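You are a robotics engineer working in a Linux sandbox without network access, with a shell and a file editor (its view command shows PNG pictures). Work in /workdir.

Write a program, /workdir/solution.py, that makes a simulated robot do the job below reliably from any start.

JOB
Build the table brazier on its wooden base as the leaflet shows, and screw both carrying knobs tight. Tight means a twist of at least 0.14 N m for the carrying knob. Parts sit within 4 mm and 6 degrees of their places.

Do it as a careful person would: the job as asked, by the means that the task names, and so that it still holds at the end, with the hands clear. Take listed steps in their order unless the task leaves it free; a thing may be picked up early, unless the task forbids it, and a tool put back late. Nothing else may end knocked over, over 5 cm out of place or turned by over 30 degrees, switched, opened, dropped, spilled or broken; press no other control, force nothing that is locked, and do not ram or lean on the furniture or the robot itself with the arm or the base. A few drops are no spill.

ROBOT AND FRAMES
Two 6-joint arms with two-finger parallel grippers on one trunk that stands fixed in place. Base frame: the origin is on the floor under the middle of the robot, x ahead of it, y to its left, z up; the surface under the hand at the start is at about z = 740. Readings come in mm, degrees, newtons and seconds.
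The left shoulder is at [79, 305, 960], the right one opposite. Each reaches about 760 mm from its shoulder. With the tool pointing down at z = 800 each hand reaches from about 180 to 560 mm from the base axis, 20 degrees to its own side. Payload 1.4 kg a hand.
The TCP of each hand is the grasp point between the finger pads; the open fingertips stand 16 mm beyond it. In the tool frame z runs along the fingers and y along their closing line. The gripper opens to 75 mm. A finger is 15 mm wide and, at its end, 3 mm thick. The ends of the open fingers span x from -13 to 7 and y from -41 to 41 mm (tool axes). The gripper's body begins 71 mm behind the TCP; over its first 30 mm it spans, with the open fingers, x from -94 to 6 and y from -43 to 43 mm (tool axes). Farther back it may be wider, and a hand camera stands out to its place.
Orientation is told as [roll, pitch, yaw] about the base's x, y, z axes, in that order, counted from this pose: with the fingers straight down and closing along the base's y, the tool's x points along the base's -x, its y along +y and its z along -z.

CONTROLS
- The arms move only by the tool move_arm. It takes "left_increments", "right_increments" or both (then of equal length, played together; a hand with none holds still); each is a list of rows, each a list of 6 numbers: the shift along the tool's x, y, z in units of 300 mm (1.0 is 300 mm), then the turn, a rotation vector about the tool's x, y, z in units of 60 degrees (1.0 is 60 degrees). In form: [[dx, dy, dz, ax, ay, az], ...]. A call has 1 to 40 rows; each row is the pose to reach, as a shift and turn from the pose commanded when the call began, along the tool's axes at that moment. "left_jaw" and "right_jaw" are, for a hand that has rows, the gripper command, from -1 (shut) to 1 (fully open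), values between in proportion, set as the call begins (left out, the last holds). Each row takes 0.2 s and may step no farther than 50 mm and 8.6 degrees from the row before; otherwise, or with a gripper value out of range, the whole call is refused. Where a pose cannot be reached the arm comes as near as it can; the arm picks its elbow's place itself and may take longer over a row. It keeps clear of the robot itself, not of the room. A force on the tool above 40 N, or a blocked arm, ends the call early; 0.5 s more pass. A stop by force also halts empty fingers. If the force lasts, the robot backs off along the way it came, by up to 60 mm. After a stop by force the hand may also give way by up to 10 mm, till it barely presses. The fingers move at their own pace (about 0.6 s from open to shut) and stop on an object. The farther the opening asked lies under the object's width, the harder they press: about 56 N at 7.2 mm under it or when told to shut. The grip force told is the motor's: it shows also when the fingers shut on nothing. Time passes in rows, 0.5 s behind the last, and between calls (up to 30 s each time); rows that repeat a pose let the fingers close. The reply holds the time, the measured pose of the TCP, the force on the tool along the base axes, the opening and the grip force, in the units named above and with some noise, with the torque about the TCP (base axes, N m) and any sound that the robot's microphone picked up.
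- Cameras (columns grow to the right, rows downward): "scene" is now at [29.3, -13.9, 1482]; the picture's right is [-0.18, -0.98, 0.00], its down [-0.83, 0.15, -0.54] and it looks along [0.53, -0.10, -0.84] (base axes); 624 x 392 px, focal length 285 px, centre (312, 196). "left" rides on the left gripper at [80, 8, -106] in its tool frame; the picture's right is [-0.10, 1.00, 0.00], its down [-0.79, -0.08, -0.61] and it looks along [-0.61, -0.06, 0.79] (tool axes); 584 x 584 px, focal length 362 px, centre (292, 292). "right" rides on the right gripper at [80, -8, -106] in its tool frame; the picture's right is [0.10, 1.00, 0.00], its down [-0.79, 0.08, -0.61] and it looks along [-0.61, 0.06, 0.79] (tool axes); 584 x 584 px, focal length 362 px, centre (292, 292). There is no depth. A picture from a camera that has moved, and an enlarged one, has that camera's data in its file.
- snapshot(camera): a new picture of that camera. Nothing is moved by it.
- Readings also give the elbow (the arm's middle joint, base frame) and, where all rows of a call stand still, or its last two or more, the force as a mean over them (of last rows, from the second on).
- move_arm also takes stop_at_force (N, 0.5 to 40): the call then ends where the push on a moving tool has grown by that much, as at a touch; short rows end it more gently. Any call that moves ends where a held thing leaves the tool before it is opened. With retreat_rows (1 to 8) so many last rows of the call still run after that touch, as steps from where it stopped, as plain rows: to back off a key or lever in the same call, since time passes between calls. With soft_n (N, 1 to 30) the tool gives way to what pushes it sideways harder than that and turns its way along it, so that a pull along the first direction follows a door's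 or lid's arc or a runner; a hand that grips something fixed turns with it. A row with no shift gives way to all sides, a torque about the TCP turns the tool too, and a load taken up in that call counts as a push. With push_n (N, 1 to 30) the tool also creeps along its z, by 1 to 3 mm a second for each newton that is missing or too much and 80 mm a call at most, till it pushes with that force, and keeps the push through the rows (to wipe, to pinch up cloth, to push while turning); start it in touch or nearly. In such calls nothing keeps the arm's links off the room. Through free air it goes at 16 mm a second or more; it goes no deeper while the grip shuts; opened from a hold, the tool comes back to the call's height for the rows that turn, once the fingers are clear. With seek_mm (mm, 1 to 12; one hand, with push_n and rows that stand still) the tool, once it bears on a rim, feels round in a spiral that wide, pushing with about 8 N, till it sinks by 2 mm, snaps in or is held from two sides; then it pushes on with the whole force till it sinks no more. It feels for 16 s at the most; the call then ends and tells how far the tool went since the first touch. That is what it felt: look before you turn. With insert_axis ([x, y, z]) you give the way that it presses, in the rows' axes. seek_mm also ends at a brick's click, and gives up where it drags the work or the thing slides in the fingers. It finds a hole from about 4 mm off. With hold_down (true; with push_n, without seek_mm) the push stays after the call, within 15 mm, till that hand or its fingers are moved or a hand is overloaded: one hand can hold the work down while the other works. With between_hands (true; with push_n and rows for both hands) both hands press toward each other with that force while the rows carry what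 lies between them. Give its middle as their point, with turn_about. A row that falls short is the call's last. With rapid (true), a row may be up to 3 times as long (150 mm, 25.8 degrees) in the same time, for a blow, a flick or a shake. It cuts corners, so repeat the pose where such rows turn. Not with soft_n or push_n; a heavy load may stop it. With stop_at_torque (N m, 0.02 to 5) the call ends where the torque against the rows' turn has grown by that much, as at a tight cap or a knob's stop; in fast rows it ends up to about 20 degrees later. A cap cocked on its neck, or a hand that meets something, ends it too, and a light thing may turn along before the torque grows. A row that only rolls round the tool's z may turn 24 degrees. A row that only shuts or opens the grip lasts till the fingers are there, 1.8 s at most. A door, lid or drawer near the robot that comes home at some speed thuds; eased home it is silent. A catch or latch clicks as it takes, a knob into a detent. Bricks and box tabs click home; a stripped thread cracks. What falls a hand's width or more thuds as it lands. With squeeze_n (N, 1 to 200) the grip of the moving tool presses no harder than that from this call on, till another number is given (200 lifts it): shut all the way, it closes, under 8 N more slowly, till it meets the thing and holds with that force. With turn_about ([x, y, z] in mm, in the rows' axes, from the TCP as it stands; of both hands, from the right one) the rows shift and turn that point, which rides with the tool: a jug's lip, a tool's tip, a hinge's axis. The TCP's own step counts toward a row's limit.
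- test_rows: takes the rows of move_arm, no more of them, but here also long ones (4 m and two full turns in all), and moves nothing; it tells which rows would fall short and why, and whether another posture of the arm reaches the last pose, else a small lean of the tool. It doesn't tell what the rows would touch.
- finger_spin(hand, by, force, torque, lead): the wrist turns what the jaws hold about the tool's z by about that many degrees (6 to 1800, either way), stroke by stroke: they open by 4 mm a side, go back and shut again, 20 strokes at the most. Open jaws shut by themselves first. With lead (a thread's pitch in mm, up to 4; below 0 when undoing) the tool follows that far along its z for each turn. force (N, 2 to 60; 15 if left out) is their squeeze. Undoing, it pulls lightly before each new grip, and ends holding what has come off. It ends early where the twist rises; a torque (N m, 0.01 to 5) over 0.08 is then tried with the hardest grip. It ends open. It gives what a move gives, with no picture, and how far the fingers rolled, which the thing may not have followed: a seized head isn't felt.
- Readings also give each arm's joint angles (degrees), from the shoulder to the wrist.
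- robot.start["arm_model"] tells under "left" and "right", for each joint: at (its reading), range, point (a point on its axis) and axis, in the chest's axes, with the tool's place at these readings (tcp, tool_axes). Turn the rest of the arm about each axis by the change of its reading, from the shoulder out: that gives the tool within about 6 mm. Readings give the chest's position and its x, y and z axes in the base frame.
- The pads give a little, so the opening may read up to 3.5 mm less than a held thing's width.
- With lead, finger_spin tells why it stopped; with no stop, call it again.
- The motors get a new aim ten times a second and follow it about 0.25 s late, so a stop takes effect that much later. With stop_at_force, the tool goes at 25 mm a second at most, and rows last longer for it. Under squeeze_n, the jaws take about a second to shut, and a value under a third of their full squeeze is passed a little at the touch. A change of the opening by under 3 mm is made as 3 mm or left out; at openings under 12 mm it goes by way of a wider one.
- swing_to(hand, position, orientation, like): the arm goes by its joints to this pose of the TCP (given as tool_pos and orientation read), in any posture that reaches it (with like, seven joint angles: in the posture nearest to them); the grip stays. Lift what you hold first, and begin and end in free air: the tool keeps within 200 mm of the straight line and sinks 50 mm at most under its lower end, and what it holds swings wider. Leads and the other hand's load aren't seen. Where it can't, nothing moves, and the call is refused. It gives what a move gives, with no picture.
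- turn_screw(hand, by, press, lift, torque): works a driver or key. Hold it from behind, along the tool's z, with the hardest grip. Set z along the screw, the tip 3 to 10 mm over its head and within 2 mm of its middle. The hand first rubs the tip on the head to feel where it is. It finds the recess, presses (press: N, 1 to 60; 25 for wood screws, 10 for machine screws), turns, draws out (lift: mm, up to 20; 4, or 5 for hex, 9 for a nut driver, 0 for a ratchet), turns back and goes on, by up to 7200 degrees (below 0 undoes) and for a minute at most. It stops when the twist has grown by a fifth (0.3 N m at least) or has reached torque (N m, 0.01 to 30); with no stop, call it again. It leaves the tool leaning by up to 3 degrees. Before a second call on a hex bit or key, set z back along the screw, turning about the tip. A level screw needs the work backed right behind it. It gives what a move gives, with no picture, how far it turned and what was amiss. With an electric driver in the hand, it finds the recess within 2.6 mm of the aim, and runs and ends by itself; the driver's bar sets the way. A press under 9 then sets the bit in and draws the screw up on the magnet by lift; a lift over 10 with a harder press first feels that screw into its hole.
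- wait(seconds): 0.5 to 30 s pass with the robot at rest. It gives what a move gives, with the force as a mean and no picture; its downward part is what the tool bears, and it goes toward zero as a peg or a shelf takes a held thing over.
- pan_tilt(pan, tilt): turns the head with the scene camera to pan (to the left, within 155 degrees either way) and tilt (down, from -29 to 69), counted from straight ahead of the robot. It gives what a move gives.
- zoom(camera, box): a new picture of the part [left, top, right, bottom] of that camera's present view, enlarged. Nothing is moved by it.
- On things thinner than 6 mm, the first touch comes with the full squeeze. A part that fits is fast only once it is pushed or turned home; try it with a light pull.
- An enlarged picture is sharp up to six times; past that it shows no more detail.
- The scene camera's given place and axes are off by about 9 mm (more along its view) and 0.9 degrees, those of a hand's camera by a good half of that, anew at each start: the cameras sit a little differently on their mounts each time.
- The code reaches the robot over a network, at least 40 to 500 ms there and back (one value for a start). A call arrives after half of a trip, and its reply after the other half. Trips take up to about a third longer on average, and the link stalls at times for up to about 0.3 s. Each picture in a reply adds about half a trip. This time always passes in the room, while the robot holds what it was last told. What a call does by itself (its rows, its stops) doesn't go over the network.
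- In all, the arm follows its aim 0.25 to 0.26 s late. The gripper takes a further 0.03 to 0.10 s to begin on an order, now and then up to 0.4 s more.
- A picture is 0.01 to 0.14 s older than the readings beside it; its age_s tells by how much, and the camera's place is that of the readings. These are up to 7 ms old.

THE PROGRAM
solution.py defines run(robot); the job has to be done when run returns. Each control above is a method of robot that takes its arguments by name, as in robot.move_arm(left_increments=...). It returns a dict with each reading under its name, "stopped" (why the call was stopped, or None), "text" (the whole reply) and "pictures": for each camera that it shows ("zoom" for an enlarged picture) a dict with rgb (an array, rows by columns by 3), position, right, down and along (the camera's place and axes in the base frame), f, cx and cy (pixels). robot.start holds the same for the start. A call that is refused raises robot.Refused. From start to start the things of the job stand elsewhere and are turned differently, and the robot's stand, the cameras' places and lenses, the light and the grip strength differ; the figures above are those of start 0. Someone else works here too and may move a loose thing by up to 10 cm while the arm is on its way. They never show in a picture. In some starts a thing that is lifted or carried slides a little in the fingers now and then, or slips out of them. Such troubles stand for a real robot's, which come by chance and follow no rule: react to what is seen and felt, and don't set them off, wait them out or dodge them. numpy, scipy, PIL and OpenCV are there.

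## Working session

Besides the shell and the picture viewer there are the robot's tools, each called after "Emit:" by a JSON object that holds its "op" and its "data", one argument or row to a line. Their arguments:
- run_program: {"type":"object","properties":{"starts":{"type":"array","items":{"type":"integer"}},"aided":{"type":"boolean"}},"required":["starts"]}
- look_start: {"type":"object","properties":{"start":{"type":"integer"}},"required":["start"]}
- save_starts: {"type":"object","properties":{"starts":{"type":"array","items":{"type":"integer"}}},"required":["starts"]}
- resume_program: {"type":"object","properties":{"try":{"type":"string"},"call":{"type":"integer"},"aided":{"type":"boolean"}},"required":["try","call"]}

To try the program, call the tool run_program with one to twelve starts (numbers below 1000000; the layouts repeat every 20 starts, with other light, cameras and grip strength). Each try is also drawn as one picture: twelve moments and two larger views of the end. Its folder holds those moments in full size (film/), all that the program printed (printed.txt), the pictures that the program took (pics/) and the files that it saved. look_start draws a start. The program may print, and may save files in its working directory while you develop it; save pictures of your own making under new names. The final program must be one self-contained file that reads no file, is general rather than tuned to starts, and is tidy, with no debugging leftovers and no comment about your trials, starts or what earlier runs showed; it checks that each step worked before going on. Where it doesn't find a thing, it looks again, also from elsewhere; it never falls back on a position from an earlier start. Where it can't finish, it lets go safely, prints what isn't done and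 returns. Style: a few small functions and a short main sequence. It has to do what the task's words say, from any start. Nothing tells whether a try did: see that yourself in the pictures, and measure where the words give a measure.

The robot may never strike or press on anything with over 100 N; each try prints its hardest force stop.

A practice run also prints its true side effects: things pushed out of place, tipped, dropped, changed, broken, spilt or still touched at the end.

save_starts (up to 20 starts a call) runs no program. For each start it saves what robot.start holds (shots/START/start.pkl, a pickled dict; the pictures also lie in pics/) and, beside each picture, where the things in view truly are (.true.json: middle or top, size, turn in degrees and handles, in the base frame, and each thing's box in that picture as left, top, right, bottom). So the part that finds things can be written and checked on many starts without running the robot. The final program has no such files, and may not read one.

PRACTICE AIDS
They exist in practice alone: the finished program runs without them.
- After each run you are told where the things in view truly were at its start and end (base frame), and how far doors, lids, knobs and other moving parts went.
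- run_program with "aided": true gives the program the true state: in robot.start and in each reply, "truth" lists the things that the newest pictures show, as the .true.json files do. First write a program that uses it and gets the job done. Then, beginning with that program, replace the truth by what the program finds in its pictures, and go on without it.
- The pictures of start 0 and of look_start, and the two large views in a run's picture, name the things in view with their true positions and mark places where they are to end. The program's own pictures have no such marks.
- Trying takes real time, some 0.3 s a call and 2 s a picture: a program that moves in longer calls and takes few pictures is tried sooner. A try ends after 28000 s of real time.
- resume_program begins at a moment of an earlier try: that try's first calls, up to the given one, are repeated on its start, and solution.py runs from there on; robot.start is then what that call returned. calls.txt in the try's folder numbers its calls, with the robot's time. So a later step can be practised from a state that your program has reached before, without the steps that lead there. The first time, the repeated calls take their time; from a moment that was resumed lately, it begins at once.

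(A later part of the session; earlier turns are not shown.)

Emit:
{"op": "run_program", "data": {
  "starts": [82,84,85,86,87,88,89,90,100,101,116,119]
}}

```text
start 82: the program ran to its end; ended at 2670 s after 1567 calls; force stops 0; side effects: none; picture: runs/045_start82/film.png
truly, at the start (base frame, mm): brazier base middle [563.0, 43.0, 763.0], turned -83.0 degrees; firebrick middle [327.0, 355.0, 751.0], turned 21.0 degrees; firebrick middle [309.0, 188.0, 751.0], turned -79.0 degrees; firebrick middle [332.0, -13.0, 751.0], turned 30.0 degrees; firebrick middle [398.0, -264.0, 751.0], turned 63.0 degrees; notched end plate middle [434.0, 404.0, 792.0], turned -100.0 degrees; side plate middle [524.0, 388.0, 781.0], turned -100.0 degrees; notched end plate middle [479.0, 396.0, 792.0], turned -100.0 degrees; side plate middle [570.0, 380.0, 781.0], turned -100.0 degrees; grill bar middle [504.0, -304.0, 767.0], turned -108.0 degrees; grill bar middle [542.0, -317.0, 767.0], turned -108.0 degrees; grill bar middle [580.0, -329.0, 767.0], turned -108.0 degrees; grill bar middle [618.0, -341.0, 767.0], turned -108.0 degrees; grill bar middle [657.0, -353.0, 767.0], turned -108.0 degrees; grill bar middle [695.0, -365.0, 767.0], turned -108.0 degrees; carrying knob middle [343.0, 90.0, 758.0], turned 175.0 degrees
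truly, at the end (base frame, mm): brazier base middle [372.0, 27.0, 763.0], turned -88.0 degrees; firebrick middle [335.0, 77.0, 775.0], turned -88.0 degrees; firebrick middle [406.0, 80.0, 775.0], turned -88.0 degrees; firebrick middle [409.0, -23.0, 775.0], turned 92.0 degrees; firebrick middle [339.0, -26.0, 775.0], turned 92.0 degrees; notched end plate middle [375.0, -79.0, 806.0], turned -178.0 degrees; side plate middle [446.0, 29.0, 805.0], turned 92.0 degrees; notched end plate middle [369.0, 132.0, 806.0], turned -178.0 degrees; side plate middle [299.0, 24.0, 805.0], turned -88.0 degrees; grill bar middle [429.0, 30.0, 846.0], turned 92.0 degrees; grill bar middle [407.0, 26.0, 846.0], turned 92.0 degrees; grill bar middle [383.0, 26.0, 846.0], turned 92.0 degrees; grill bar middle [361.0, 26.0, 846.0], turned 92.0 degrees; grill bar middle [338.0, 23.0, 846.0], turned 92.0 degrees; grill bar middle [315.0, 23.0, 846.0], turned 92.0 degrees; carrying knob middle [367.0, 177.0, 779.0], turned -106.0 degrees
Setback: the firebrick is not where it was expected
Setback: a firebrick does not go into its place
Setback: something is in the way of the left hand
Setback: the left arm stopped: stopped in row 1 (left hand): the held thing left the tool; the commanded pose is now the measured one
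The brazier is built and both knobs are tight.

start 84: the program ran to its end; ended at 1961 s after 1225 calls; force stops 0; side effects: none; picture: runs/045_start84/film.png
truly, at the start (base frame, mm): brazier base middle [592.0, 24.0, 763.0], turned -76.0 degrees; firebrick middle [376.0, 471.0, 751.0], turned 168.0 degrees; firebrick middle [384.0, 236.0, 751.0], turned 22.0 degrees; firebrick middle [388.0, -203.0, 751.0], turned -93.0 degrees; firebrick middle [410.0, -386.0, 751.0], turned 110.0 degrees; notched end plate middle [474.0, 395.0, 792.0], turned -92.0 degrees; side plate middle [566.0, 391.0, 781.0], turned -92.0 degrees; notched end plate middle [520.0, 393.0, 792.0], turned -92.0 degrees; side plate middle [612.0, 389.0, 781.0], turned -92.0 degrees; grill bar middle [480.0, -335.0, 767.0], turned -90.0 degrees; grill bar middle [520.0, -335.0, 767.0], turned -90.0 degrees; grill bar middle [560.0, -335.0, 767.0], turned -90.0 degrees; grill bar middle [600.0, -335.0, 767.0], turned -90.0 degrees; grill bar middle [640.0, -335.0, 767.0], turned -90.0 degrees; grill bar middle [680.0, -334.0, 767.0], turned -90.0 degrees; carrying knob middle [374.0, -112.0, 758.0], turned 130.0 degrees
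truly, at the end (base frame, mm): brazier base middle [393.0, 19.0, 763.0], turned -94.0 degrees; firebrick middle [431.0, 68.0, 775.0], turned 86.0 degrees; firebrick middle [361.0, 73.0, 775.0], turned 86.0 degrees; firebrick middle [355.0, -30.0, 775.0], turned -94.0 degrees; firebrick middle [424.0, -35.0, 775.0], turned -94.0 degrees; notched end plate middle [386.0, -87.0, 806.0], turned 176.0 degrees; side plate middle [467.0, 14.0, 805.0], turned 86.0 degrees; notched end plate middle [401.0, 125.0, 806.0], turned -4.0 degrees; side plate middle [320.0, 25.0, 805.0], turned -94.0 degrees; grill bar middle [451.0, 17.0, 846.0], turned 86.0 degrees; grill bar middle [428.0, 17.0, 846.0], turned 86.0 degrees; grill bar middle [405.0, 19.0, 846.0], turned 86.0 degrees; grill bar middle [381.0, 21.0, 846.0], turned 86.0 degrees; grill bar middle [359.0, 21.0, 846.0], turned 86.0 degrees; grill bar middle [337.0, 22.0, 846.0], turned 86.0 degrees; carrying knob middle [383.0, -131.0, 779.0], turned 48.0 degrees
Setback: the firebrick is not where it was expected
The brazier is built and both knobs are tight.

start 85: the program ran to its end; ended at 1743 s after 1105 calls; force stops 0; side effects: none; picture: runs/045_start85/film.png
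truly, at the start (base frame, mm): brazier base middle [548.0, 24.0, 763.0], turned -98.0 degrees; firebrick middle [415.0, 299.0, 751.0], turned 83.0 degrees; firebrick middle [299.0, 271.0, 751.0], turned -86.0 degrees; firebrick middle [345.0, -89.0, 751.0], turned -94.0 degrees; firebrick middle [346.0, -354.0, 751.0], turned -76.0 degrees; notched end plate middle [546.0, 363.0, 792.0], turned -65.0 degrees; side plate middle [629.0, 402.0, 781.0], turned -65.0 degrees; notched end plate middle [588.0, 383.0, 792.0], turned -65.0 degrees; side plate middle [671.0, 422.0, 781.0], turned -65.0 degrees; grill bar middle [438.0, -331.0, 767.0], turned -80.0 degrees; grill bar middle [478.0, -324.0, 767.0], turned -80.0 degrees; grill bar middle [517.0, -317.0, 767.0], turned -80.0 degrees; grill bar middle [556.0, -311.0, 767.0], turned -80.0 degrees; grill bar middle [596.0, -304.0, 767.0], turned -80.0 degrees; grill bar middle [635.0, -297.0, 767.0], turned -80.0 degrees; carrying knob middle [306.0, 133.0, 758.0], turned -178.0 degrees
truly, at the end (base frame, mm): brazier base middle [363.0, 29.0, 763.0], turned -86.0 degrees; firebrick middle [395.0, 83.0, 775.0], turned 94.0 degrees; firebrick middle [324.0, 78.0, 775.0], turned -86.0 degrees; firebrick middle [402.0, -19.0, 775.0], turned -86.0 degrees; firebrick middle [332.0, -24.0, 775.0], turned 94.0 degrees; notched end plate middle [370.0, -77.0, 806.0], turned 4.0 degrees; side plate middle [436.0, 34.0, 805.0], turned -86.0 degrees; notched end plate middle [355.0, 135.0, 806.0], turned 4.0 degrees; side plate middle [289.0, 24.0, 805.0], turned 94.0 degrees; grill bar middle [419.0, 33.0, 846.0], turned 94.0 degrees; grill bar middle [397.0, 30.0, 846.0], turned 94.0 degrees; grill bar middle [374.0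, 30.0, 846.0], turned 94.0 degrees; grill bar middle [351.0, 29.0, 846.0], turned 94.0 degrees; grill bar middle [329.0, 27.0, 846.0], turned 94.0 degrees; grill bar middle [305.0, 25.0, 846.0], turned -86.0 degrees; carrying knob middle [352.0, 179.0, 779.0], turned -94.0 degrees
The brazier is built and both knobs are tight.

start 86: the program ran to its end; ended at 1874 s after 1111 calls; force stops 0; side effects: none; picture: runs/045_start86/film.png
truly, at the start (base frame, mm): brazier base middle [513.0, 20.0, 763.0], turned 95.0 degrees; firebrick middle [389.0, 443.0, 751.0], turned -64.0 degrees; firebrick middle [350.0, 284.0, 751.0], turned -44.0 degrees; firebrick middle [322.0, -87.0, 751.0], turned -24.0 degrees; firebrick middle [382.0, -303.0, 751.0], turned 107.0 degrees; notched end plate middle [572.0, 343.0, 792.0], turned -62.0 degrees; side plate middle [653.0, 386.0, 781.0], turned -62.0 degrees; notched end plate middle [612.0, 364.0, 792.0], turned -62.0 degrees; side plate middle [694.0, 407.0, 781.0], turned -62.0 degrees; grill bar middle [504.0, -322.0, 767.0], turned -101.0 degrees; grill bar middle [543.0, -329.0, 767.0], turned -101.0 degrees; grill bar middle [583.0, -337.0, 767.0], turned -101.0 degrees; grill bar middle [622.0, -344.0, 767.0], turned -101.0 degrees; grill bar middle [661.0, -352.0, 767.0], turned -101.0 degrees; grill bar middle [700.0, -360.0, 767.0], turned -101.0 degrees; carrying knob middle [329.0, 138.0, 758.0], turned 87.0 degrees
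truly, at the end (base frame, mm): brazier base middle [361.0, 37.0, 763.0], turned 94.0 degrees; firebrick middle [393.0, 91.0, 775.0], turned -86.0 degrees; firebrick middle [322.0, 86.0, 775.0], turned -86.0 degrees; firebrick middle [400.0, -12.0, 775.0], turned 94.0 degrees; firebrick middle [329.0, -17.0, 775.0], turned -86.0 degrees; notched end plate middle [368.0, -69.0, 806.0], turned 4.0 degrees; side plate middle [435.0, 42.0, 805.0], turned -86.0 degrees; notched end plate middle [354.0, 143.0, 806.0], turned 4.0 degrees; side plate middle [287.0, 32.0, 805.0], turned -86.0 degrees; grill bar middle [419.0, 42.0, 846.0], turned 94.0 degrees; grill bar middle [395.0, 40.0, 846.0], turned 94.0 degrees; grill bar middle [373.0, 37.0, 846.0], turned 94.0 degrees; grill bar middle [350.0, 36.0, 846.0], turned 94.0 degrees; grill bar middle [327.0, 34.0, 846.0], turned 94.0 degrees; grill bar middle [304.0, 34.0, 846.0], turned 94.0 degrees; carrying knob middle [351.0, 187.0, 779.0], turned 170.0 degrees
The brazier is built and both knobs are tight.

start 87: the program ran to its end; ended at 2301 s after 1149 calls; force stops 0; side effects: none; picture: runs/045_start87/film.png
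truly, at the start (base frame, mm): brazier base middle [547.0, -76.0, 763.0], turned -80.0 degrees; firebrick middle [348.0, 319.0, 751.0], turned 66.0 degrees; firebrick middle [348.0, -20.0, 751.0], turned 166.0 degrees; firebrick middle [353.0, -208.0, 751.0], turned -179.0 degrees; firebrick middle [347.0, -453.0, 751.0], turned 36.0 degrees; notched end plate middle [490.0, 245.0, 792.0], turned -76.0 degrees; side plate middle [579.0, 267.0, 781.0], turned -76.0 degrees; notched end plate middle [535.0, 256.0, 792.0], turned -76.0 degrees; side plate middle [624.0, 279.0, 781.0], turned -76.0 degrees; grill bar middle [477.0, -435.0, 767.0], turned -99.0 degrees; grill bar middle [517.0, -441.0, 767.0], turned -99.0 degrees; grill bar middle [556.0, -447.0, 767.0], turned -99.0 degrees; grill bar middle [596.0, -453.0, 767.0], turned -99.0 degrees; grill bar middle [635.0, -460.0, 767.0], turned -99.0 degrees; grill bar middle [675.0, -466.0, 767.0], turned -99.0 degrees; carrying knob middle [337.0, -117.0, 758.0], turned -58.0 degrees
truly, at the end (base frame, mm): brazier base middle [367.0, 37.0, 763.0], turned -86.0 degrees; firebrick middle [398.0, 91.0, 775.0], turned -86.0 degrees; firebrick middle [329.0, 87.0, 775.0], turned 94.0 degrees; firebrick middle [405.0, -12.0, 775.0], turned -86.0 degrees; firebrick middle [335.0, -16.0, 775.0], turned 94.0 degrees; notched end plate middle [374.0, -68.0, 806.0], turned 3.0 degrees; side plate middle [441.0, 42.0, 805.0], turned -86.0 degrees; notched end plate middle [360.0, 143.0, 806.0], turned 3.0 degrees; side plate middle [293.0, 33.0, 805.0], turned 94.0 degrees; grill bar middle [425.0, 39.0, 846.0], turned 94.0 degrees; grill bar middle [401.0, 39.0, 846.0], turned 94.0 degrees; grill bar middle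 [379.0, 38.0, 846.0], turned -86.0 degrees; grill bar middle [356.0, 37.0, 846.0], turned -86.0 degrees; grill bar middle [333.0, 37.0, 846.0], turned -86.0 degrees; grill bar middle [310.0, 33.0, 846.0], turned -86.0 degrees; carrying knob middle [358.0, 187.0, 779.0], turned -5.0 degrees
The brazier is built and both knobs are tight.

start 88: the program ran to its end; ended at 1806 s after 1131 calls; force stops 0; side effects: none; picture: runs/045_start88/film.png
truly, at the start (base frame, mm): brazier base middle [512.0, 0.0, 763.0], turned -90.0 degrees; firebrick middle [322.0, 460.0, 751.0], turned -144.0 degrees; firebrick middle [278.0, 237.0, 751.0], turned -97.0 degrees; firebrick middle [293.0, -358.0, 751.0], turned -120.0 degrees; firebrick middle [312.0, -83.0, 751.0], turned 84.0 degrees; notched end plate middle [443.0, 331.0, 792.0], turned -70.0 degrees; side plate middle [529.0, 363.0, 781.0], turned -70.0 degrees; notched end plate middle [486.0, 347.0, 792.0], turned -70.0 degrees; side plate middle [572.0, 379.0, 781.0], turned -70.0 degrees; grill bar middle [394.0, -389.0, 767.0], turned -75.0 degrees; grill bar middle [433.0, -379.0, 767.0], turned -75.0 degrees; grill bar middle [471.0, -368.0, 767.0], turned -75.0 degrees; grill bar middle [510.0, -358.0, 767.0], turned -75.0 degrees; grill bar middle [549.0, -348.0, 767.0], turned -75.0 degrees; grill bar middle [587.0, -338.0, 767.0], turned -75.0 degrees; carrying knob middle [249.0, 27.0, 758.0], turned 130.0 degrees
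truly, at the end (base frame, mm): brazier base middle [369.0, 35.0, 763.0], turned -86.0 degrees; firebrick middle [400.0, 89.0, 775.0], turned 94.0 degrees; firebrick middle [330.0, 84.0, 775.0], turned -86.0 degrees; firebrick middle [338.0, -18.0, 775.0], turned 95.0 degrees; firebrick middle [407.0, -14.0, 775.0], turned 94.0 degrees; notched end plate middle [377.0, -70.0, 806.0], turned 4.0 degrees; side plate middle [443.0, 41.0, 805.0], turned -86.0 degrees; notched end plate middle [362.0, 141.0, 806.0], turned 4.0 degrees; side plate middle [296.0, 30.0, 805.0], turned 94.0 degrees; grill bar middle [427.0, 38.0, 846.0], turned 94.0 degrees; grill bar middle [404.0, 36.0, 846.0], turned 94.0 degrees; grill bar middle [381.0, 34.0, 846.0], turned 94.0 degrees; grill bar middle [358.0, 34.0, 846.0], turned 94.0 degrees; grill bar middle [335.0, 33.0, 846.0], turned 94.0 degrees; grill bar middle [313.0, 30.0, 846.0], turned 94.0 degrees; carrying knob middle [380.0, -114.0, 779.0], turned 53.0 degrees
The brazier is built and both knobs are tight.

start 89: the program ran to its end; ended at 1832 s after 1136 calls; force stops 0; side effects: none; picture: runs/045_start89/film.png
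truly, at the start (base frame, mm): brazier base middle [525.0, 30.0, 763.0], turned -90.0 degrees; firebrick middle [373.0, 131.0, 751.0], turned 94.0 degrees; firebrick middle [335.0, 288.0, 751.0], turned -169.0 degrees; firebrick middle [332.0, -70.0, 751.0], turned -81.0 degrees; firebrick middle [333.0, -237.0, 751.0], turned -79.0 degrees; notched end plate middle [516.0, 418.0, 792.0], turned -103.0 degrees; side plate middle [605.0, 397.0, 781.0], turned -103.0 degrees; notched end plate middle [560.0, 407.0, 792.0], turned -103.0 degrees; side plate middle [650.0, 386.0, 781.0], turned -103.0 degrees; grill bar middle [467.0, -288.0, 767.0], turned -88.0 degrees; grill bar middle [507.0, -287.0, 767.0], turned -88.0 degrees; grill bar middle [547.0, -286.0, 767.0], turned -88.0 degrees; grill bar middle [587.0, -284.0, 767.0], turned -88.0 degrees; grill bar middle [627.0, -283.0, 767.0], turned -88.0 degrees; grill bar middle [667.0, -282.0, 767.0], turned -88.0 degrees; carrying knob middle [447.0, 259.0, 758.0], turned -146.0 degrees
truly, at the end (base frame, mm): brazier base middle [359.0, 35.0, 763.0], turned -86.0 degrees; firebrick middle [321.0, 84.0, 775.0], turned 94.0 degrees; firebrick middle [391.0, 89.0, 775.0], turned 94.0 degrees; firebrick middle [398.0, -13.0, 775.0], turned -85.0 degrees; firebrick middle [328.0, -19.0, 775.0], turned 95.0 degrees; notched end plate middle [367.0, -70.0, 806.0], turned -176.0 degrees; side plate middle [434.0, 41.0, 805.0], turned 94.0 degrees; notched end plate middle [352.0, 141.0, 806.0], turned -176.0 degrees; side plate middle [286.0, 30.0, 805.0], turned 94.0 degrees; grill bar middle [417.0, 39.0, 846.0], turned 94.0 degrees; grill bar middle [394.0, 36.0, 846.0], turned 94.0 degrees; grill bar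 middle [371.0, 34.0, 846.0], turned 94.0 degrees; grill bar middle [349.0, 32.0, 846.0], turned 94.0 degrees; grill bar middle [326.0, 33.0, 846.0], turned 94.0 degrees; grill bar middle [302.0, 29.0, 846.0], turned 94.0 degrees; carrying knob middle [348.0, 185.0, 779.0], turned -63.0 degrees
The brazier is built and both knobs are tight.

start 90: the program ran to its end; ended at 1752 s after 1079 calls; force stops 0; side effects: none; picture: runs/045_start90/film.png
truly, at the start (base frame, mm): brazier base middle [496.0, 23.0, 763.0], turned -91.0 degrees; firebrick middle [290.0, 481.0, 751.0], turned -22.0 degrees; firebrick middle [352.0, 273.0, 751.0], turned 49.0 degrees; firebrick middle [254.0, -92.0, 751.0], turned 62.0 degrees; firebrick middle [300.0, -254.0, 751.0], turned 87.0 degrees; notched end plate middle [500.0, 386.0, 792.0], turned -81.0 degrees; side plate middle [591.0, 399.0, 781.0], turned -81.0 degrees; notched end plate middle [545.0, 393.0, 792.0], turned -81.0 degrees; side plate middle [636.0, 406.0, 781.0], turned -81.0 degrees; grill bar middle [412.0, -326.0, 767.0], turned -85.0 degrees; grill bar middle [452.0, -322.0, 767.0], turned -85.0 degrees; grill bar middle [492.0, -319.0, 767.0], turned -85.0 degrees; grill bar middle [531.0, -315.0, 767.0], turned -85.0 degrees; grill bar middle [571.0, -312.0, 767.0], turned -85.0 degrees; grill bar middle [611.0, -308.0, 767.0], turned -85.0 degrees; carrying knob middle [355.0, -140.0, 758.0], turned 47.0 degrees
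truly, at the end (base frame, mm): brazier base middle [373.0, 28.0, 763.0], turned -87.0 degrees; firebrick middle [404.0, 82.0, 775.0], turned -87.0 degrees; firebrick middle [335.0, 78.0, 775.0], turned -87.0 degrees; firebrick middle [410.0, -21.0, 775.0], turned 94.0 degrees; firebrick middle [341.0, -25.0, 775.0], turned -86.0 degrees; notched end plate middle [379.0, -77.0, 806.0], turned 3.0 degrees; side plate middle [447.0, 33.0, 805.0], turned -87.0 degrees; notched end plate middle [367.0, 134.0, 806.0], turned 3.0 degrees; side plate middle [299.0, 25.0, 805.0], turned -87.0 degrees; grill bar middle [430.0, 30.0, 846.0], turned 93.0 degrees; grill bar middle [407.0, 31.0, 846.0], turned 93.0 degrees; grill bar middle [384.0, 29.0, 846.0], turned 94.0 degrees; grill bar middle [361.0, 30.0, 846.0], turned 93.0 degrees; grill bar middle [338.0, 25.0, 846.0], turned 94.0 degrees; grill bar middle [316.0, 24.0, 846.0], turned 93.0 degrees; carrying knob middle [382.0, -121.0, 779.0], turned -29.0 degrees
The brazier is built and both knobs are tight.

start 100: the program ran to its end; ended at 1834 s after 1108 calls; force stops 0; side effects: none; picture: runs/045_start100/film.png
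truly, at the start (base frame, mm): brazier base middle [600.0, -98.0, 763.0], turned -90.0 degrees; firebrick middle [359.0, 195.0, 751.0], turned 103.0 degrees; firebrick middle [422.0, 33.0, 751.0], turned 20.0 degrees; firebrick middle [402.0, -349.0, 751.0], turned 135.0 degrees; firebrick middle [403.0, -480.0, 751.0], turned -89.0 degrees; notched end plate middle [462.0, 288.0, 792.0], turned -114.0 degrees; side plate middle [546.0, 251.0, 781.0], turned -114.0 degrees; notched end plate middle [504.0, 270.0, 792.0], turned -114.0 degrees; side plate middle [588.0, 232.0, 781.0], turned -114.0 degrees; grill bar middle [494.0, -474.0, 767.0], turned -92.0 degrees; grill bar middle [534.0, -476.0, 767.0], turned -92.0 degrees; grill bar middle [574.0, -477.0, 767.0], turned -92.0 degrees; grill bar middle [614.0, -478.0, 767.0], turned -92.0 degrees; grill bar middle [654.0, -480.0, 767.0], turned -92.0 degrees; grill bar middle [694.0, -481.0, 767.0], turned -92.0 degrees; carrying knob middle [423.0, -143.0, 758.0], turned -22.0 degrees
truly, at the end (base frame, mm): brazier base middle [388.0, 4.0, 763.0], turned -90.0 degrees; firebrick middle [423.0, 55.0, 775.0], turned 90.0 degrees; firebrick middle [353.0, 55.0, 775.0], turned -90.0 degrees; firebrick middle [423.0, -48.0, 775.0], turned -90.0 degrees; firebrick middle [354.0, -48.0, 775.0], turned 90.0 degrees; notched end plate middle [387.0, -102.0, 806.0], turned -180.0 degrees; side plate middle [462.0, 4.0, 805.0], turned 90.0 degrees; notched end plate middle [388.0, 110.0, 806.0], turned -180.0 degrees; side plate middle [314.0, 3.0, 805.0], turned -90.0 degrees; grill bar middle [446.0, 3.0, 846.0], turned 90.0 degrees; grill bar middle [423.0, 2.0, 846.0], turned 90.0 degrees; grill bar middle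 [399.0, 3.0, 846.0], turned -90.0 degrees; grill bar middle [376.0, 6.0, 846.0], turned -90.0 degrees; grill bar middle [353.0, 4.0, 846.0], turned -90.0 degrees; grill bar middle [331.0, 5.0, 846.0], turned -90.0 degrees; carrying knob middle [389.0, 154.0, 779.0], turned 57.0 degrees
The brazier is built and both knobs are tight.

start 101: the program ran to its end; ended at 1865 s after 1173 calls; force stops 0; side effects: none; picture: runs/045_start101/film.png
truly, at the start (base frame, mm): brazier base middle [509.0, -9.0, 763.0], turned -82.0 degrees; firebrick middle [372.0, 427.0, 751.0], turned -2.0 degrees; firebrick middle [268.0, 80.0, 751.0], turned -87.0 degrees; firebrick middle [282.0, -238.0, 751.0], turned -174.0 degrees; firebrick middle [326.0, -401.0, 751.0], turned 58.0 degrees; notched end plate middle [511.0, 388.0, 792.0], turned -122.0 degrees; side plate middle [589.0, 340.0, 781.0], turned -122.0 degrees; notched end plate middle [550.0, 364.0, 792.0], turned -122.0 degrees; side plate middle [628.0, 315.0, 781.0], turned -122.0 degrees; grill bar middle [446.0, -364.0, 767.0], turned -96.0 degrees; grill bar middle [486.0, -368.0, 767.0], turned -96.0 degrees; grill bar middle [525.0, -373.0, 767.0], turned -96.0 degrees; grill bar middle [565.0, -377.0, 767.0], turned -96.0 degrees; grill bar middle [605.0, -382.0, 767.0], turned -96.0 degrees; grill bar middle [645.0, -386.0, 767.0], turned -96.0 degrees; carrying knob middle [411.0, 224.0, 758.0], turned -101.0 degrees
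truly, at the end (base frame, mm): brazier base middle [367.0, 31.0, 763.0], turned -88.0 degrees; firebrick middle [400.0, 83.0, 775.0], turned -88.0 degrees; firebrick middle [331.0, 81.0, 775.0], turned -88.0 degrees; firebrick middle [403.0, -20.0, 775.0], turned -88.0 degrees; firebrick middle [333.0, -22.0, 775.0], turned -88.0 degrees; notched end plate middle [371.0, -75.0, 806.0], turned -178.0 degrees; side plate middle [441.0, 34.0, 805.0], turned 92.0 degrees; notched end plate middle [364.0, 137.0, 806.0], turned -178.0 degrees; side plate middle [293.0, 28.0, 805.0], turned -88.0 degrees; grill bar middle [424.0, 34.0, 846.0], turned 92.0 degrees; grill bar middle [401.0, 32.0, 846.0], turned 92.0 degrees; grill bar middle [379.0, 29.0, 846.0], turned 92.0 degrees; grill bar middle [356.0, 28.0, 846.0], turned 92.0 degrees; grill bar middle [332.0, 27.0, 846.0], turned 92.0 degrees; grill bar middle [310.0, 27.0, 846.0], turned 92.0 degrees; carrying knob middle [362.0, 181.0, 779.0], turned -18.0 degrees
Setback: a side plate is not on the base
Setback: a side plate is not on the base
The brazier is built and both knobs are tight.

start 116: the program ran to its end; ended at 1640 s after 1122 calls; force stops 0; side effects: none; picture: runs/045_start116/film.png
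truly, at the start (base frame, mm): brazier base middle [492.0, -30.0, 763.0], turned -92.0 degrees; firebrick middle [335.0, 360.0, 751.0], turned -163.0 degrees; firebrick middle [318.0, 191.0, 751.0], turned 54.0 degrees; firebrick middle [313.0, -146.0, 751.0], turned -166.0 degrees; firebrick middle [339.0, -405.0, 751.0], turned 43.0 degrees; notched end plate middle [478.0, 280.0, 792.0], turned -67.0 degrees; side plate middle [563.0, 315.0, 781.0], turned -67.0 degrees; notched end plate middle [520.0, 298.0, 792.0], turned -67.0 degrees; side plate middle [605.0, 333.0, 781.0], turned -67.0 degrees; grill bar middle [483.0, -360.0, 767.0], turned -105.0 degrees; grill bar middle [522.0, -371.0, 767.0], turned -105.0 degrees; grill bar middle [560.0, -381.0, 767.0], turned -105.0 degrees; grill bar middle [599.0, -391.0, 767.0], turned -105.0 degrees; grill bar middle [638.0, -402.0, 767.0], turned -105.0 degrees; grill bar middle [676.0, -412.0, 767.0], turned -105.0 degrees; carrying knob middle [327.0, 3.0, 758.0], turned -109.0 degrees
truly, at the end (base frame, mm): brazier base middle [373.0, 31.0, 763.0], turned -88.0 degrees; firebrick middle [406.0, 83.0, 775.0], turned 93.0 degrees; firebrick middle [336.0, 81.0, 775.0], turned 92.0 degrees; firebrick middle [411.0, -19.0, 775.0], turned -87.0 degrees; firebrick middle [340.0, -22.0, 775.0], turned -87.0 degrees; notched end plate middle [378.0, -75.0, 806.0], turned 3.0 degrees; side plate middle [447.0, 34.0, 805.0], turned -88.0 degrees; notched end plate middle [369.0, 136.0, 806.0], turned 3.0 degrees; side plate middle [300.0, 27.0, 805.0], turned 92.0 degrees; grill bar middle [431.0, 33.0, 846.0], turned 92.0 degrees; grill bar middle [408.0, 31.0, 846.0], turned 92.0 degrees; grill bar middle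 [385.0, 30.0, 846.0], turned 92.0 degrees; grill bar middle [361.0, 31.0, 846.0], turned 92.0 degrees; grill bar middle [339.0, 29.0, 846.0], turned 92.0 degrees; grill bar middle [316.0, 27.0, 846.0], turned 92.0 degrees; carrying knob middle [313.0, 293.0, 755.0], turned -43.0 degrees
Setback: the carrying knob is not where it was expected
Setback: no carrying knob is to be seen
Setback: no carrying knob is to be seen
Setback: no carrying knob is to be seen
Setback: no carrying knob is to be seen
Setback: no carrying knob is to be seen
Setback: no carrying knob is to be seen
Setback: no carrying knob is to be seen
Setback: no carrying knob is to be seen
Setback: no carrying knob is to be seen
Setback: no carrying knob is to be seen
Setback: no carrying knob is to be seen
Not done: a carrying knob is not tight; a carrying knob is not tight

start 119: the program ran to its end; ended at 1933 s after 1218 calls; force stops 0; side effects: none; picture: runs/045_start119/film.png
truly, at the start (base frame, mm): brazier base middle [558.0, -77.0, 763.0], turned -85.0 degrees; firebrick middle [450.0, 324.0, 751.0], turned -118.0 degrees; firebrick middle [387.0, 172.0, 751.0], turned 160.0 degrees; firebrick middle [370.0, -195.0, 751.0], turned 163.0 degrees; firebrick middle [331.0, -407.0, 751.0], turned 38.0 degrees; notched end plate middle [565.0, 239.0, 792.0], turned -64.0 degrees; side plate middle [648.0, 279.0, 781.0], turned -64.0 degrees; notched end plate middle [606.0, 259.0, 792.0], turned -64.0 degrees; side plate middle [689.0, 299.0, 781.0], turned -64.0 degrees; grill bar middle [429.0, -443.0, 767.0], turned -89.0 degrees; grill bar middle [469.0, -443.0, 767.0], turned -89.0 degrees; grill bar middle [509.0, -442.0, 767.0], turned -89.0 degrees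; grill bar middle [549.0, -441.0, 767.0], turned -89.0 degrees; grill bar middle [589.0, -441.0, 767.0], turned -89.0 degrees; grill bar middle [629.0, -440.0, 767.0], turned -89.0 degrees; carrying knob middle [291.0, -66.0, 758.0], turned 43.0 degrees
truly, at the end (base frame, mm): brazier base middle [364.0, 34.0, 763.0], turned -85.0 degrees; firebrick middle [393.0, 88.0, 775.0], turned 95.0 degrees; firebrick middle [324.0, 82.0, 775.0], turned 94.0 degrees; firebrick middle [403.0, -14.0, 775.0], turned -85.0 degrees; firebrick middle [333.0, -20.0, 775.0], turned 96.0 degrees; notched end plate middle [372.0, -72.0, 806.0], turned 5.0 degrees; side plate middle [437.0, 41.0, 805.0], turned -85.0 degrees; notched end plate middle [354.0, 140.0, 806.0], turned 5.0 degrees; side plate middle [290.0, 28.0, 805.0], turned 95.0 degrees; grill bar middle [421.0, 38.0, 846.0], turned 95.0 degrees; grill bar middle [398.0, 36.0, 846.0], turned 95.0 degrees; grill bar middle [375.0, 34.0, 846.0], turned 95.0 degrees; grill bar middle [351.0, 33.0, 846.0], turned -85.0 degrees; grill bar middle [329.0, 33.0, 846.0], turned -85.0 degrees; grill bar middle [306.0, 30.0, 846.0], turned -85.0 degrees; carrying knob middle [351.0, 183.0, 779.0], turned 126.0 degrees
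The brazier is built and both knobs are tight.
```

```bash
cd /workdir; ls runs/045_start116/film; ls runs/045_start116/pics | grep png | sort -n | awk '{printf "%s ", $0}' | fold -w 4000 | tr ' ' '\n' | sed -n '1,130p' | sed 's/.png//' | tr '\n' ' '; echo; grep -n "zoom\|pan_tilt\|wait" runs/045_start116/calls.txt | awk -F: '{print $2}' | awk '{printf "%s:%s ", $1,$4}' | cut -c1-700
```

```text
00_0s.png
01_306s.png
02_929s.png
03_1281s.png
04_1362s.png
05_1423s.png
06_1467s.png
07_1520s.png
08_1548s.png
09_1581s.png
10_1612s.png
11_1640s.png
000_left 000_right 000_scene 003_left 006_left 008_left 010_left 014_right 016_right 019_right 021_right 023_scene 024_zoom 025_zoom 026_zoom 027_zoom 028_zoom 030_zoom 031_zoom 032_zoom 033_zoom 036_left 039_left 042_left 045_left 050_right 053_right 056_right 059_right 065_left 067_left 079_left 089_left 094_right 096_right 105_right 113_right 118_left 121_left 131_left 138_left 142_left 150_right 171_left 174_right 179_left 181_left 190_left 195_left 203_left 210_left 224_left 227_left 229_left 240_left 248_left 256_left 265_left 278_left 283_right 285_right 294_right 300_right 311_right 316_right 318_right 331_right 336_right 349_right 354_left 356_left 369_left 374_left 388_left 392_left 394_left 404_left 410_left 423_left 426_left 428_left 441_left 445_left 460_left 465_left 467_left 484_left 490_left 509_left 514_right 516_right 529_right 537_right 547_right 550_right 552_right 567_right 577_right 586_right 589_right 591_right 608_right 613_right 621_right 624_right 626_right 637_right 641_right 654_right 657_right 659_right 672_right 677_right 688_right 692_right 694_right 707_right 717_right 725_right 728_scene 729_zoom 732_right 737_right 747_scene 748_zoom 751_left 759_scene 760_zoom 761_zoom 762_zoom 
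19:pan_tilt 21:zoom 22:zoom 23:zoom 24:zoom 25:zoom 26:zoom 27:zoom 28:zoom 29:zoom 673:pan_tilt 675:zoom 692:pan_tilt 694:zoom 698:wait 704:pan_tilt 706:zoom 707:zoom 708:zoom 709:zoom 710:zoom 711:zoom 712:zoom 713:zoom 714:zoom 715:pan_tilt 717:zoom 718:zoom 719:zoom 720:pan_tilt 722:zoom 723:zoom 724:zoom 725:pan_tilt 727:zoom 728:zoom 729:zoom 730:zoom 731:pan_tilt 733:zoom 734:zoom 735:zoom 736:zoom 737:wait 742:pan_tilt 744:zoom 745:zoom 746:zoom 747:zoom 748:zoom 749:zoom 750:zoom 751:zoom 752:pan_tilt 754:zoom 755:zoom 756:zoom 757:pan_tilt 759:zoom 760:zoom 761:zoom 762:pan_tilt 764:zoom 765:zoom 766:zoom 767:zoom 768:pan_tilt 770:zoom 771:zoom 772:zoom 773:zoom 774:zoom 775:wait 7
```

View /workdir/runs/045_start116/film.png

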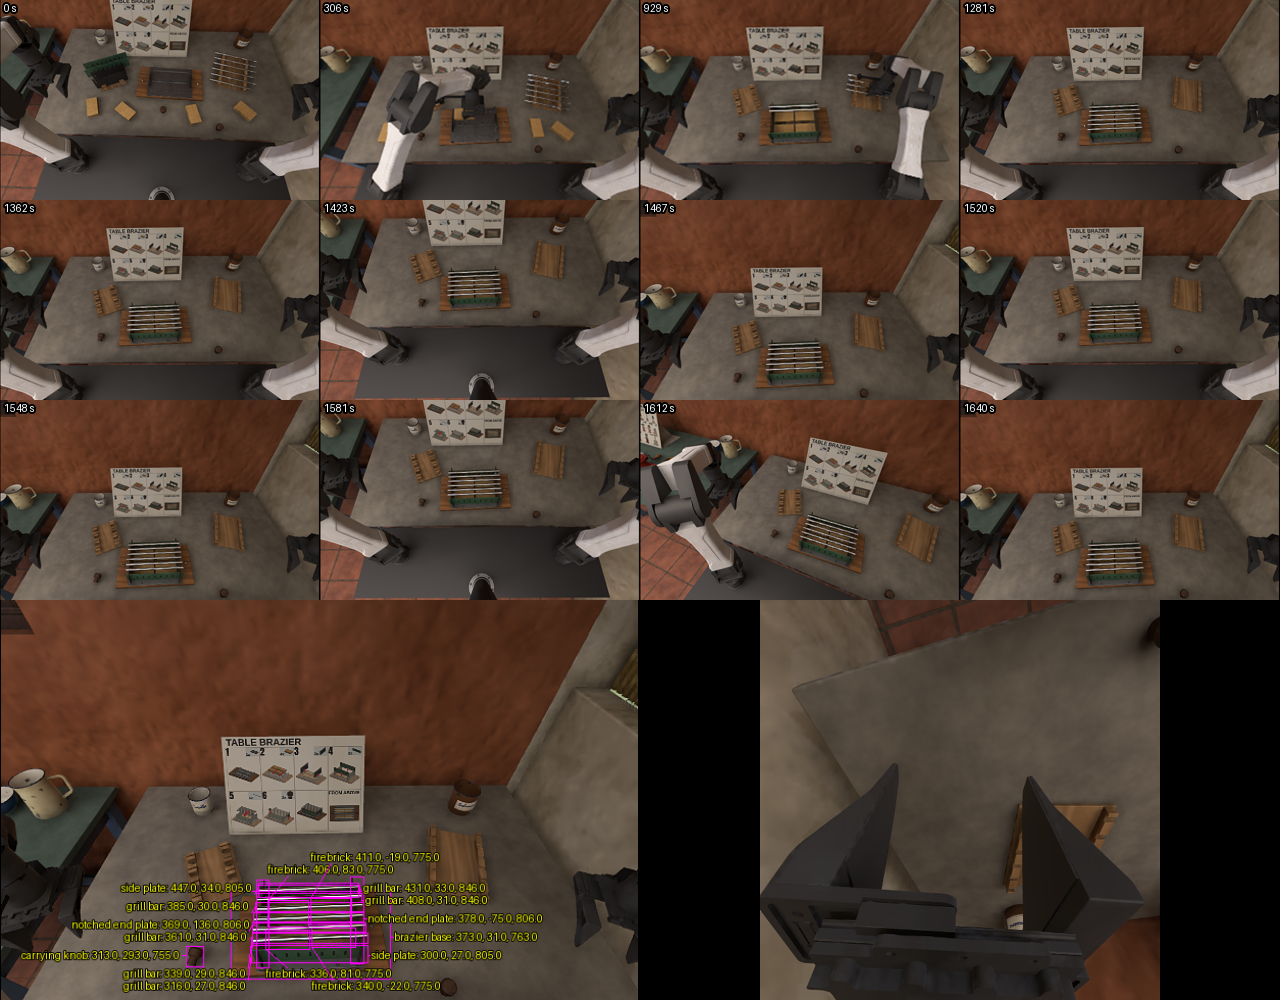

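```bash
cd /workdir && ls runs/045_start116 && cat runs/045_start116/printed.txt && ls runs/045_start116/film && ls runs/045_start116/pics | grep png | tr '\n' ' ' && wc -l src/*.py && cmp solution.py bak/solution_045.py && echo same
```

```text
calls.txt
film
film.png
pics
printed.txt
solution.py
Setback: the carrying knob is not where it was expected
Setback: no carrying knob is to be seen
Setback: no carrying knob is to be seen
Setback: no carrying knob is to be seen
Setback: no carrying knob is to be seen
Setback: no carrying knob is to be seen
Setback: no carrying knob is to be seen
Setback: no carrying knob is to be seen
Setback: no carrying knob is to be seen
Setback: no carrying knob is to be seen
Setback: no carrying knob is to be seen
Setback: no carrying knob is to be seen
Not done: a carrying knob is not tight; a carrying knob is not tight
00_0s.png
01_306s.png
02_929s.png
03_1281s.png
04_1362s.png
05_1423s.png
06_1467s.png
07_1520s.png
08_1548s.png
09_1581s.png
10_1612s.png
11_1640s.png
000_left.png 000_right.png 000_scene.png 003_left.png 006_left.png 008_left.png 010_left.png 014_right.png 016_right.png 019_right.png 021_right.png 023_scene.png 024_zoom.png 025_zoom.png 026_zoom.png 027_zoom.png 028_zoom.png 030_zoom.png 031_zoom.png 032_zoom.png 033_zoom.png 036_left.png 039_left.png 042_left.png 045_left.png 050_right.png 053_right.png 056_right.png 059_right.png 065_left.png 067_left.png 079_left.png 089_left.png 094_right.png 096_right.png 1000_zoom.png 1002_scene.png 1003_zoom.png 1004_zoom.png 1005_zoom.png 1007_scene.png 1008_zoom.png 1009_zoom.png 1010_zoom.png 1011_zoom.png 1013_scene.png 1014_zoom.png 1015_zoom.png 1016_zoom.png 1017_zoom.png 1024_scene.png 1025_zoom.png 1026_zoom.png 1027_zoom.png 1028_zoom.png 1029_zoom.png 1030_zoom.png 1031_zoom.png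 1032_zoom.png 1034_scene.png 1035_zoom.png 1036_zoom.png 1037_zoom.png 1039_scene.png 1040_zoom.png 1041_zoom.png 1042_zoom.png 1044_scene.png 1045_zoom.png 1046_zoom.png 1047_zoom.png 1048_zoom.png 1049_zoom.png 1051_scene.png 1052_zoom.png 1053_zoom.png 1054_zoom.png 1055_zoom.png 105_right.png 1062_scene.png 1063_zoom.png 1064_zoom.png 1065_zoom.png 1066_zoom.png 1067_zoom.png 1068_zoom.png 1069_zoom.png 1070_zoom.png 1071_zoom.png 1073_scene.png 1074_zoom.png 1075_zoom.png 1076_zoom.png 1078_scene.png 1079_zoom.png 1080_zoom.png 1081_zoom.png 1083_scene.png 1084_zoom.png 1085_zoom.png 1086_zoom.png 1087_zoom.png 1089_scene.png 1090_zoom.png 1091_zoom.png 1092_zoom.png 1093_zoom.png 1094_zoom.png 1101_scene.png 1102_zoom.png 1103_zoom.png 1104_zoom.png 1105_zoom.png 1106_zoom.png 1107_zoom.png 1108_zoom.png 1109_zoom.png 1111_scene.png 1112_zoom.png 1113_zoom.png 1114_zoom.png 1116_scene.png 1117_zoom.png 1118_zoom.png 1119_zoom.png 1121_scene.png 1122_zoom.png 1123_zoom.png 1124_zoom.png 1125_zoom.png 1126_zoom.png 1128_scene.png 1129_zoom.png 1130_zoom.png 1131_zoom.png 1132_zoom.png 1133_zoom.png 113_right.png 1140_scene.png 1141_zoom.png 1142_zoom.png 1143_zoom.png 1144_zoom.png 1145_zoom.png 1146_zoom.png 1147_zoom.png 1148_zoom.png 1150_scene.png 1151_zoom.png 1152_zoom.png 1153_zoom.png 1155_scene.png 1156_zoom.png 1157_zoom.png 1158_zoom.png 1160_scene.png 1161_zoom.png 1162_zoom.png 1163_zoom.png 1164_zoom.png 1166_scene.png 1167_zoom.png 1168_zoom.png 1169_zoom.png 1170_zoom.png 1171_zoom.png 118_left.png 121_left.png 131_left.png 138_left.png 142_left.png 150_right.png 171_left.png 174_right.png 179_left.png 181_left.png 190_left.png 195_left.png 203_left.png 210_left.png 224_left.png 227_left.png 229_left.png 240_left.png 248_left.png 256_left.png 265_left.png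 278_left.png 283_right.png 285_right.png 294_right.png 300_right.png 311_right.png 316_right.png 318_right.png 331_right.png 336_right.png 349_right.png 354_left.png 356_left.png 369_left.png 374_left.png 388_left.png 392_left.png 394_left.png 404_left.png 410_left.png 423_left.png 426_left.png 428_left.png 441_left.png 445_left.png 460_left.png 465_left.png 467_left.png 484_left.png 490_left.png 509_left.png 514_right.png 516_right.png 529_right.png 537_right.png 547_right.png 550_right.png 552_right.png 567_right.png 577_right.png 586_right.png 589_right.png 591_right.png 608_right.png 613_right.png 621_right.png 624_right.png 626_right.png 637_right.png 641_right.png 654_right.png 657_right.png 659_right.png 672_right.png 677_right.png 688_right.png 692_right.png 694_right.png 707_right.png 717_right.png 725_right.png 728_scene.png 729_zoom.png 732_right.png 737_right.png 747_scene.png 748_zoom.png 751_left.png 759_scene.png 760_zoom.png 761_zoom.png 762_zoom.png 763_zoom.png 764_zoom.png 765_zoom.png 766_zoom.png 767_zoom.png 768_zoom.png 770_scene.png 771_zoom.png 772_zoom.png 773_zoom.png 775_scene.png 776_zoom.png 777_zoom.png 778_zoom.png 780_scene.png 781_zoom.png 782_zoom.png 783_zoom.png 784_zoom.png 786_scene.png 787_zoom.png 788_zoom.png 789_zoom.png 790_zoom.png 797_scene.png 798_zoom.png 799_zoom.png 800_zoom.png 801_zoom.png 802_zoom.png 803_zoom.png 804_zoom.png 805_zoom.png 807_scene.png 808_zoom.png 809_zoom.png 810_zoom.png 812_scene.png 813_zoom.png 814_zoom.png 815_zoom.png 817_scene.png 818_zoom.png 819_zoom.png 820_zoom.png 821_zoom.png 823_scene.png 824_zoom.png 825_zoom.png 826_zoom.png 827_zoom.png 828_zoom.png 835_scene.png 836_zoom.png 837_zoom.png 838_zoom.png 839_zoom.png 840_zoom.png 841_zoom.png 842_zoom.png 843_zoom.png 844_zoom.png 846_scene.png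 847_zoom.png 848_zoom.png 849_zoom.png 850_zoom.png 852_scene.png 853_zoom.png 854_zoom.png 855_zoom.png 857_scene.png 858_zoom.png 859_zoom.png 860_zoom.png 861_zoom.png 863_scene.png 864_zoom.png 865_zoom.png 866_zoom.png 867_zoom.png 874_scene.png 875_zoom.png 876_zoom.png 877_zoom.png 878_zoom.png 879_zoom.png 880_zoom.png 881_zoom.png 882_zoom.png 883_zoom.png 885_scene.png 886_zoom.png 887_zoom.png 888_zoom.png 890_scene.png 891_zoom.png 892_zoom.png 893_zoom.png 895_scene.png 896_zoom.png 897_zoom.png 898_zoom.png 899_zoom.png 901_scene.png 902_zoom.png 903_zoom.png 904_zoom.png 905_zoom.png 912_scene.png 913_zoom.png 914_zoom.png 915_zoom.png 916_zoom.png 917_zoom.png 918_zoom.png 919_zoom.png 920_zoom.png 922_scene.png 923_zoom.png 924_zoom.png 925_zoom.png 927_scene.png 928_zoom.png 929_zoom.png 930_zoom.png 932_scene.png 933_zoom.png 934_zoom.png 935_zoom.png 936_zoom.png 937_zoom.png 939_scene.png 940_zoom.png 941_zoom.png 942_zoom.png 943_zoom.png 944_zoom.png 951_scene.png 952_zoom.png 953_zoom.png 954_zoom.png 955_zoom.png 956_zoom.png 957_zoom.png 958_zoom.png 960_scene.png 961_zoom.png 962_zoom.png 963_zoom.png 965_scene.png 966_zoom.png 967_zoom.png 968_zoom.png 970_scene.png 971_zoom.png 972_zoom.png 973_zoom.png 974_zoom.png 976_scene.png 977_zoom.png 978_zoom.png 979_zoom.png 980_zoom.png 987_scene.png 988_zoom.png 989_zoom.png 990_zoom.png 991_zoom.png 992_zoom.png 993_zoom.png 994_zoom.png 995_zoom.png 997_scene.png 998_zoom.png 999_zoom.png   134 src/a_geometry.py
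  161 src/b_models.py
  180 src/c_fitting.py
  320 src/d_world.py
  226 src/e_search.py
  447 src/f_steps.py
  262 src/g_build.py
  117 src/hooks.py
 1847 total
same
```

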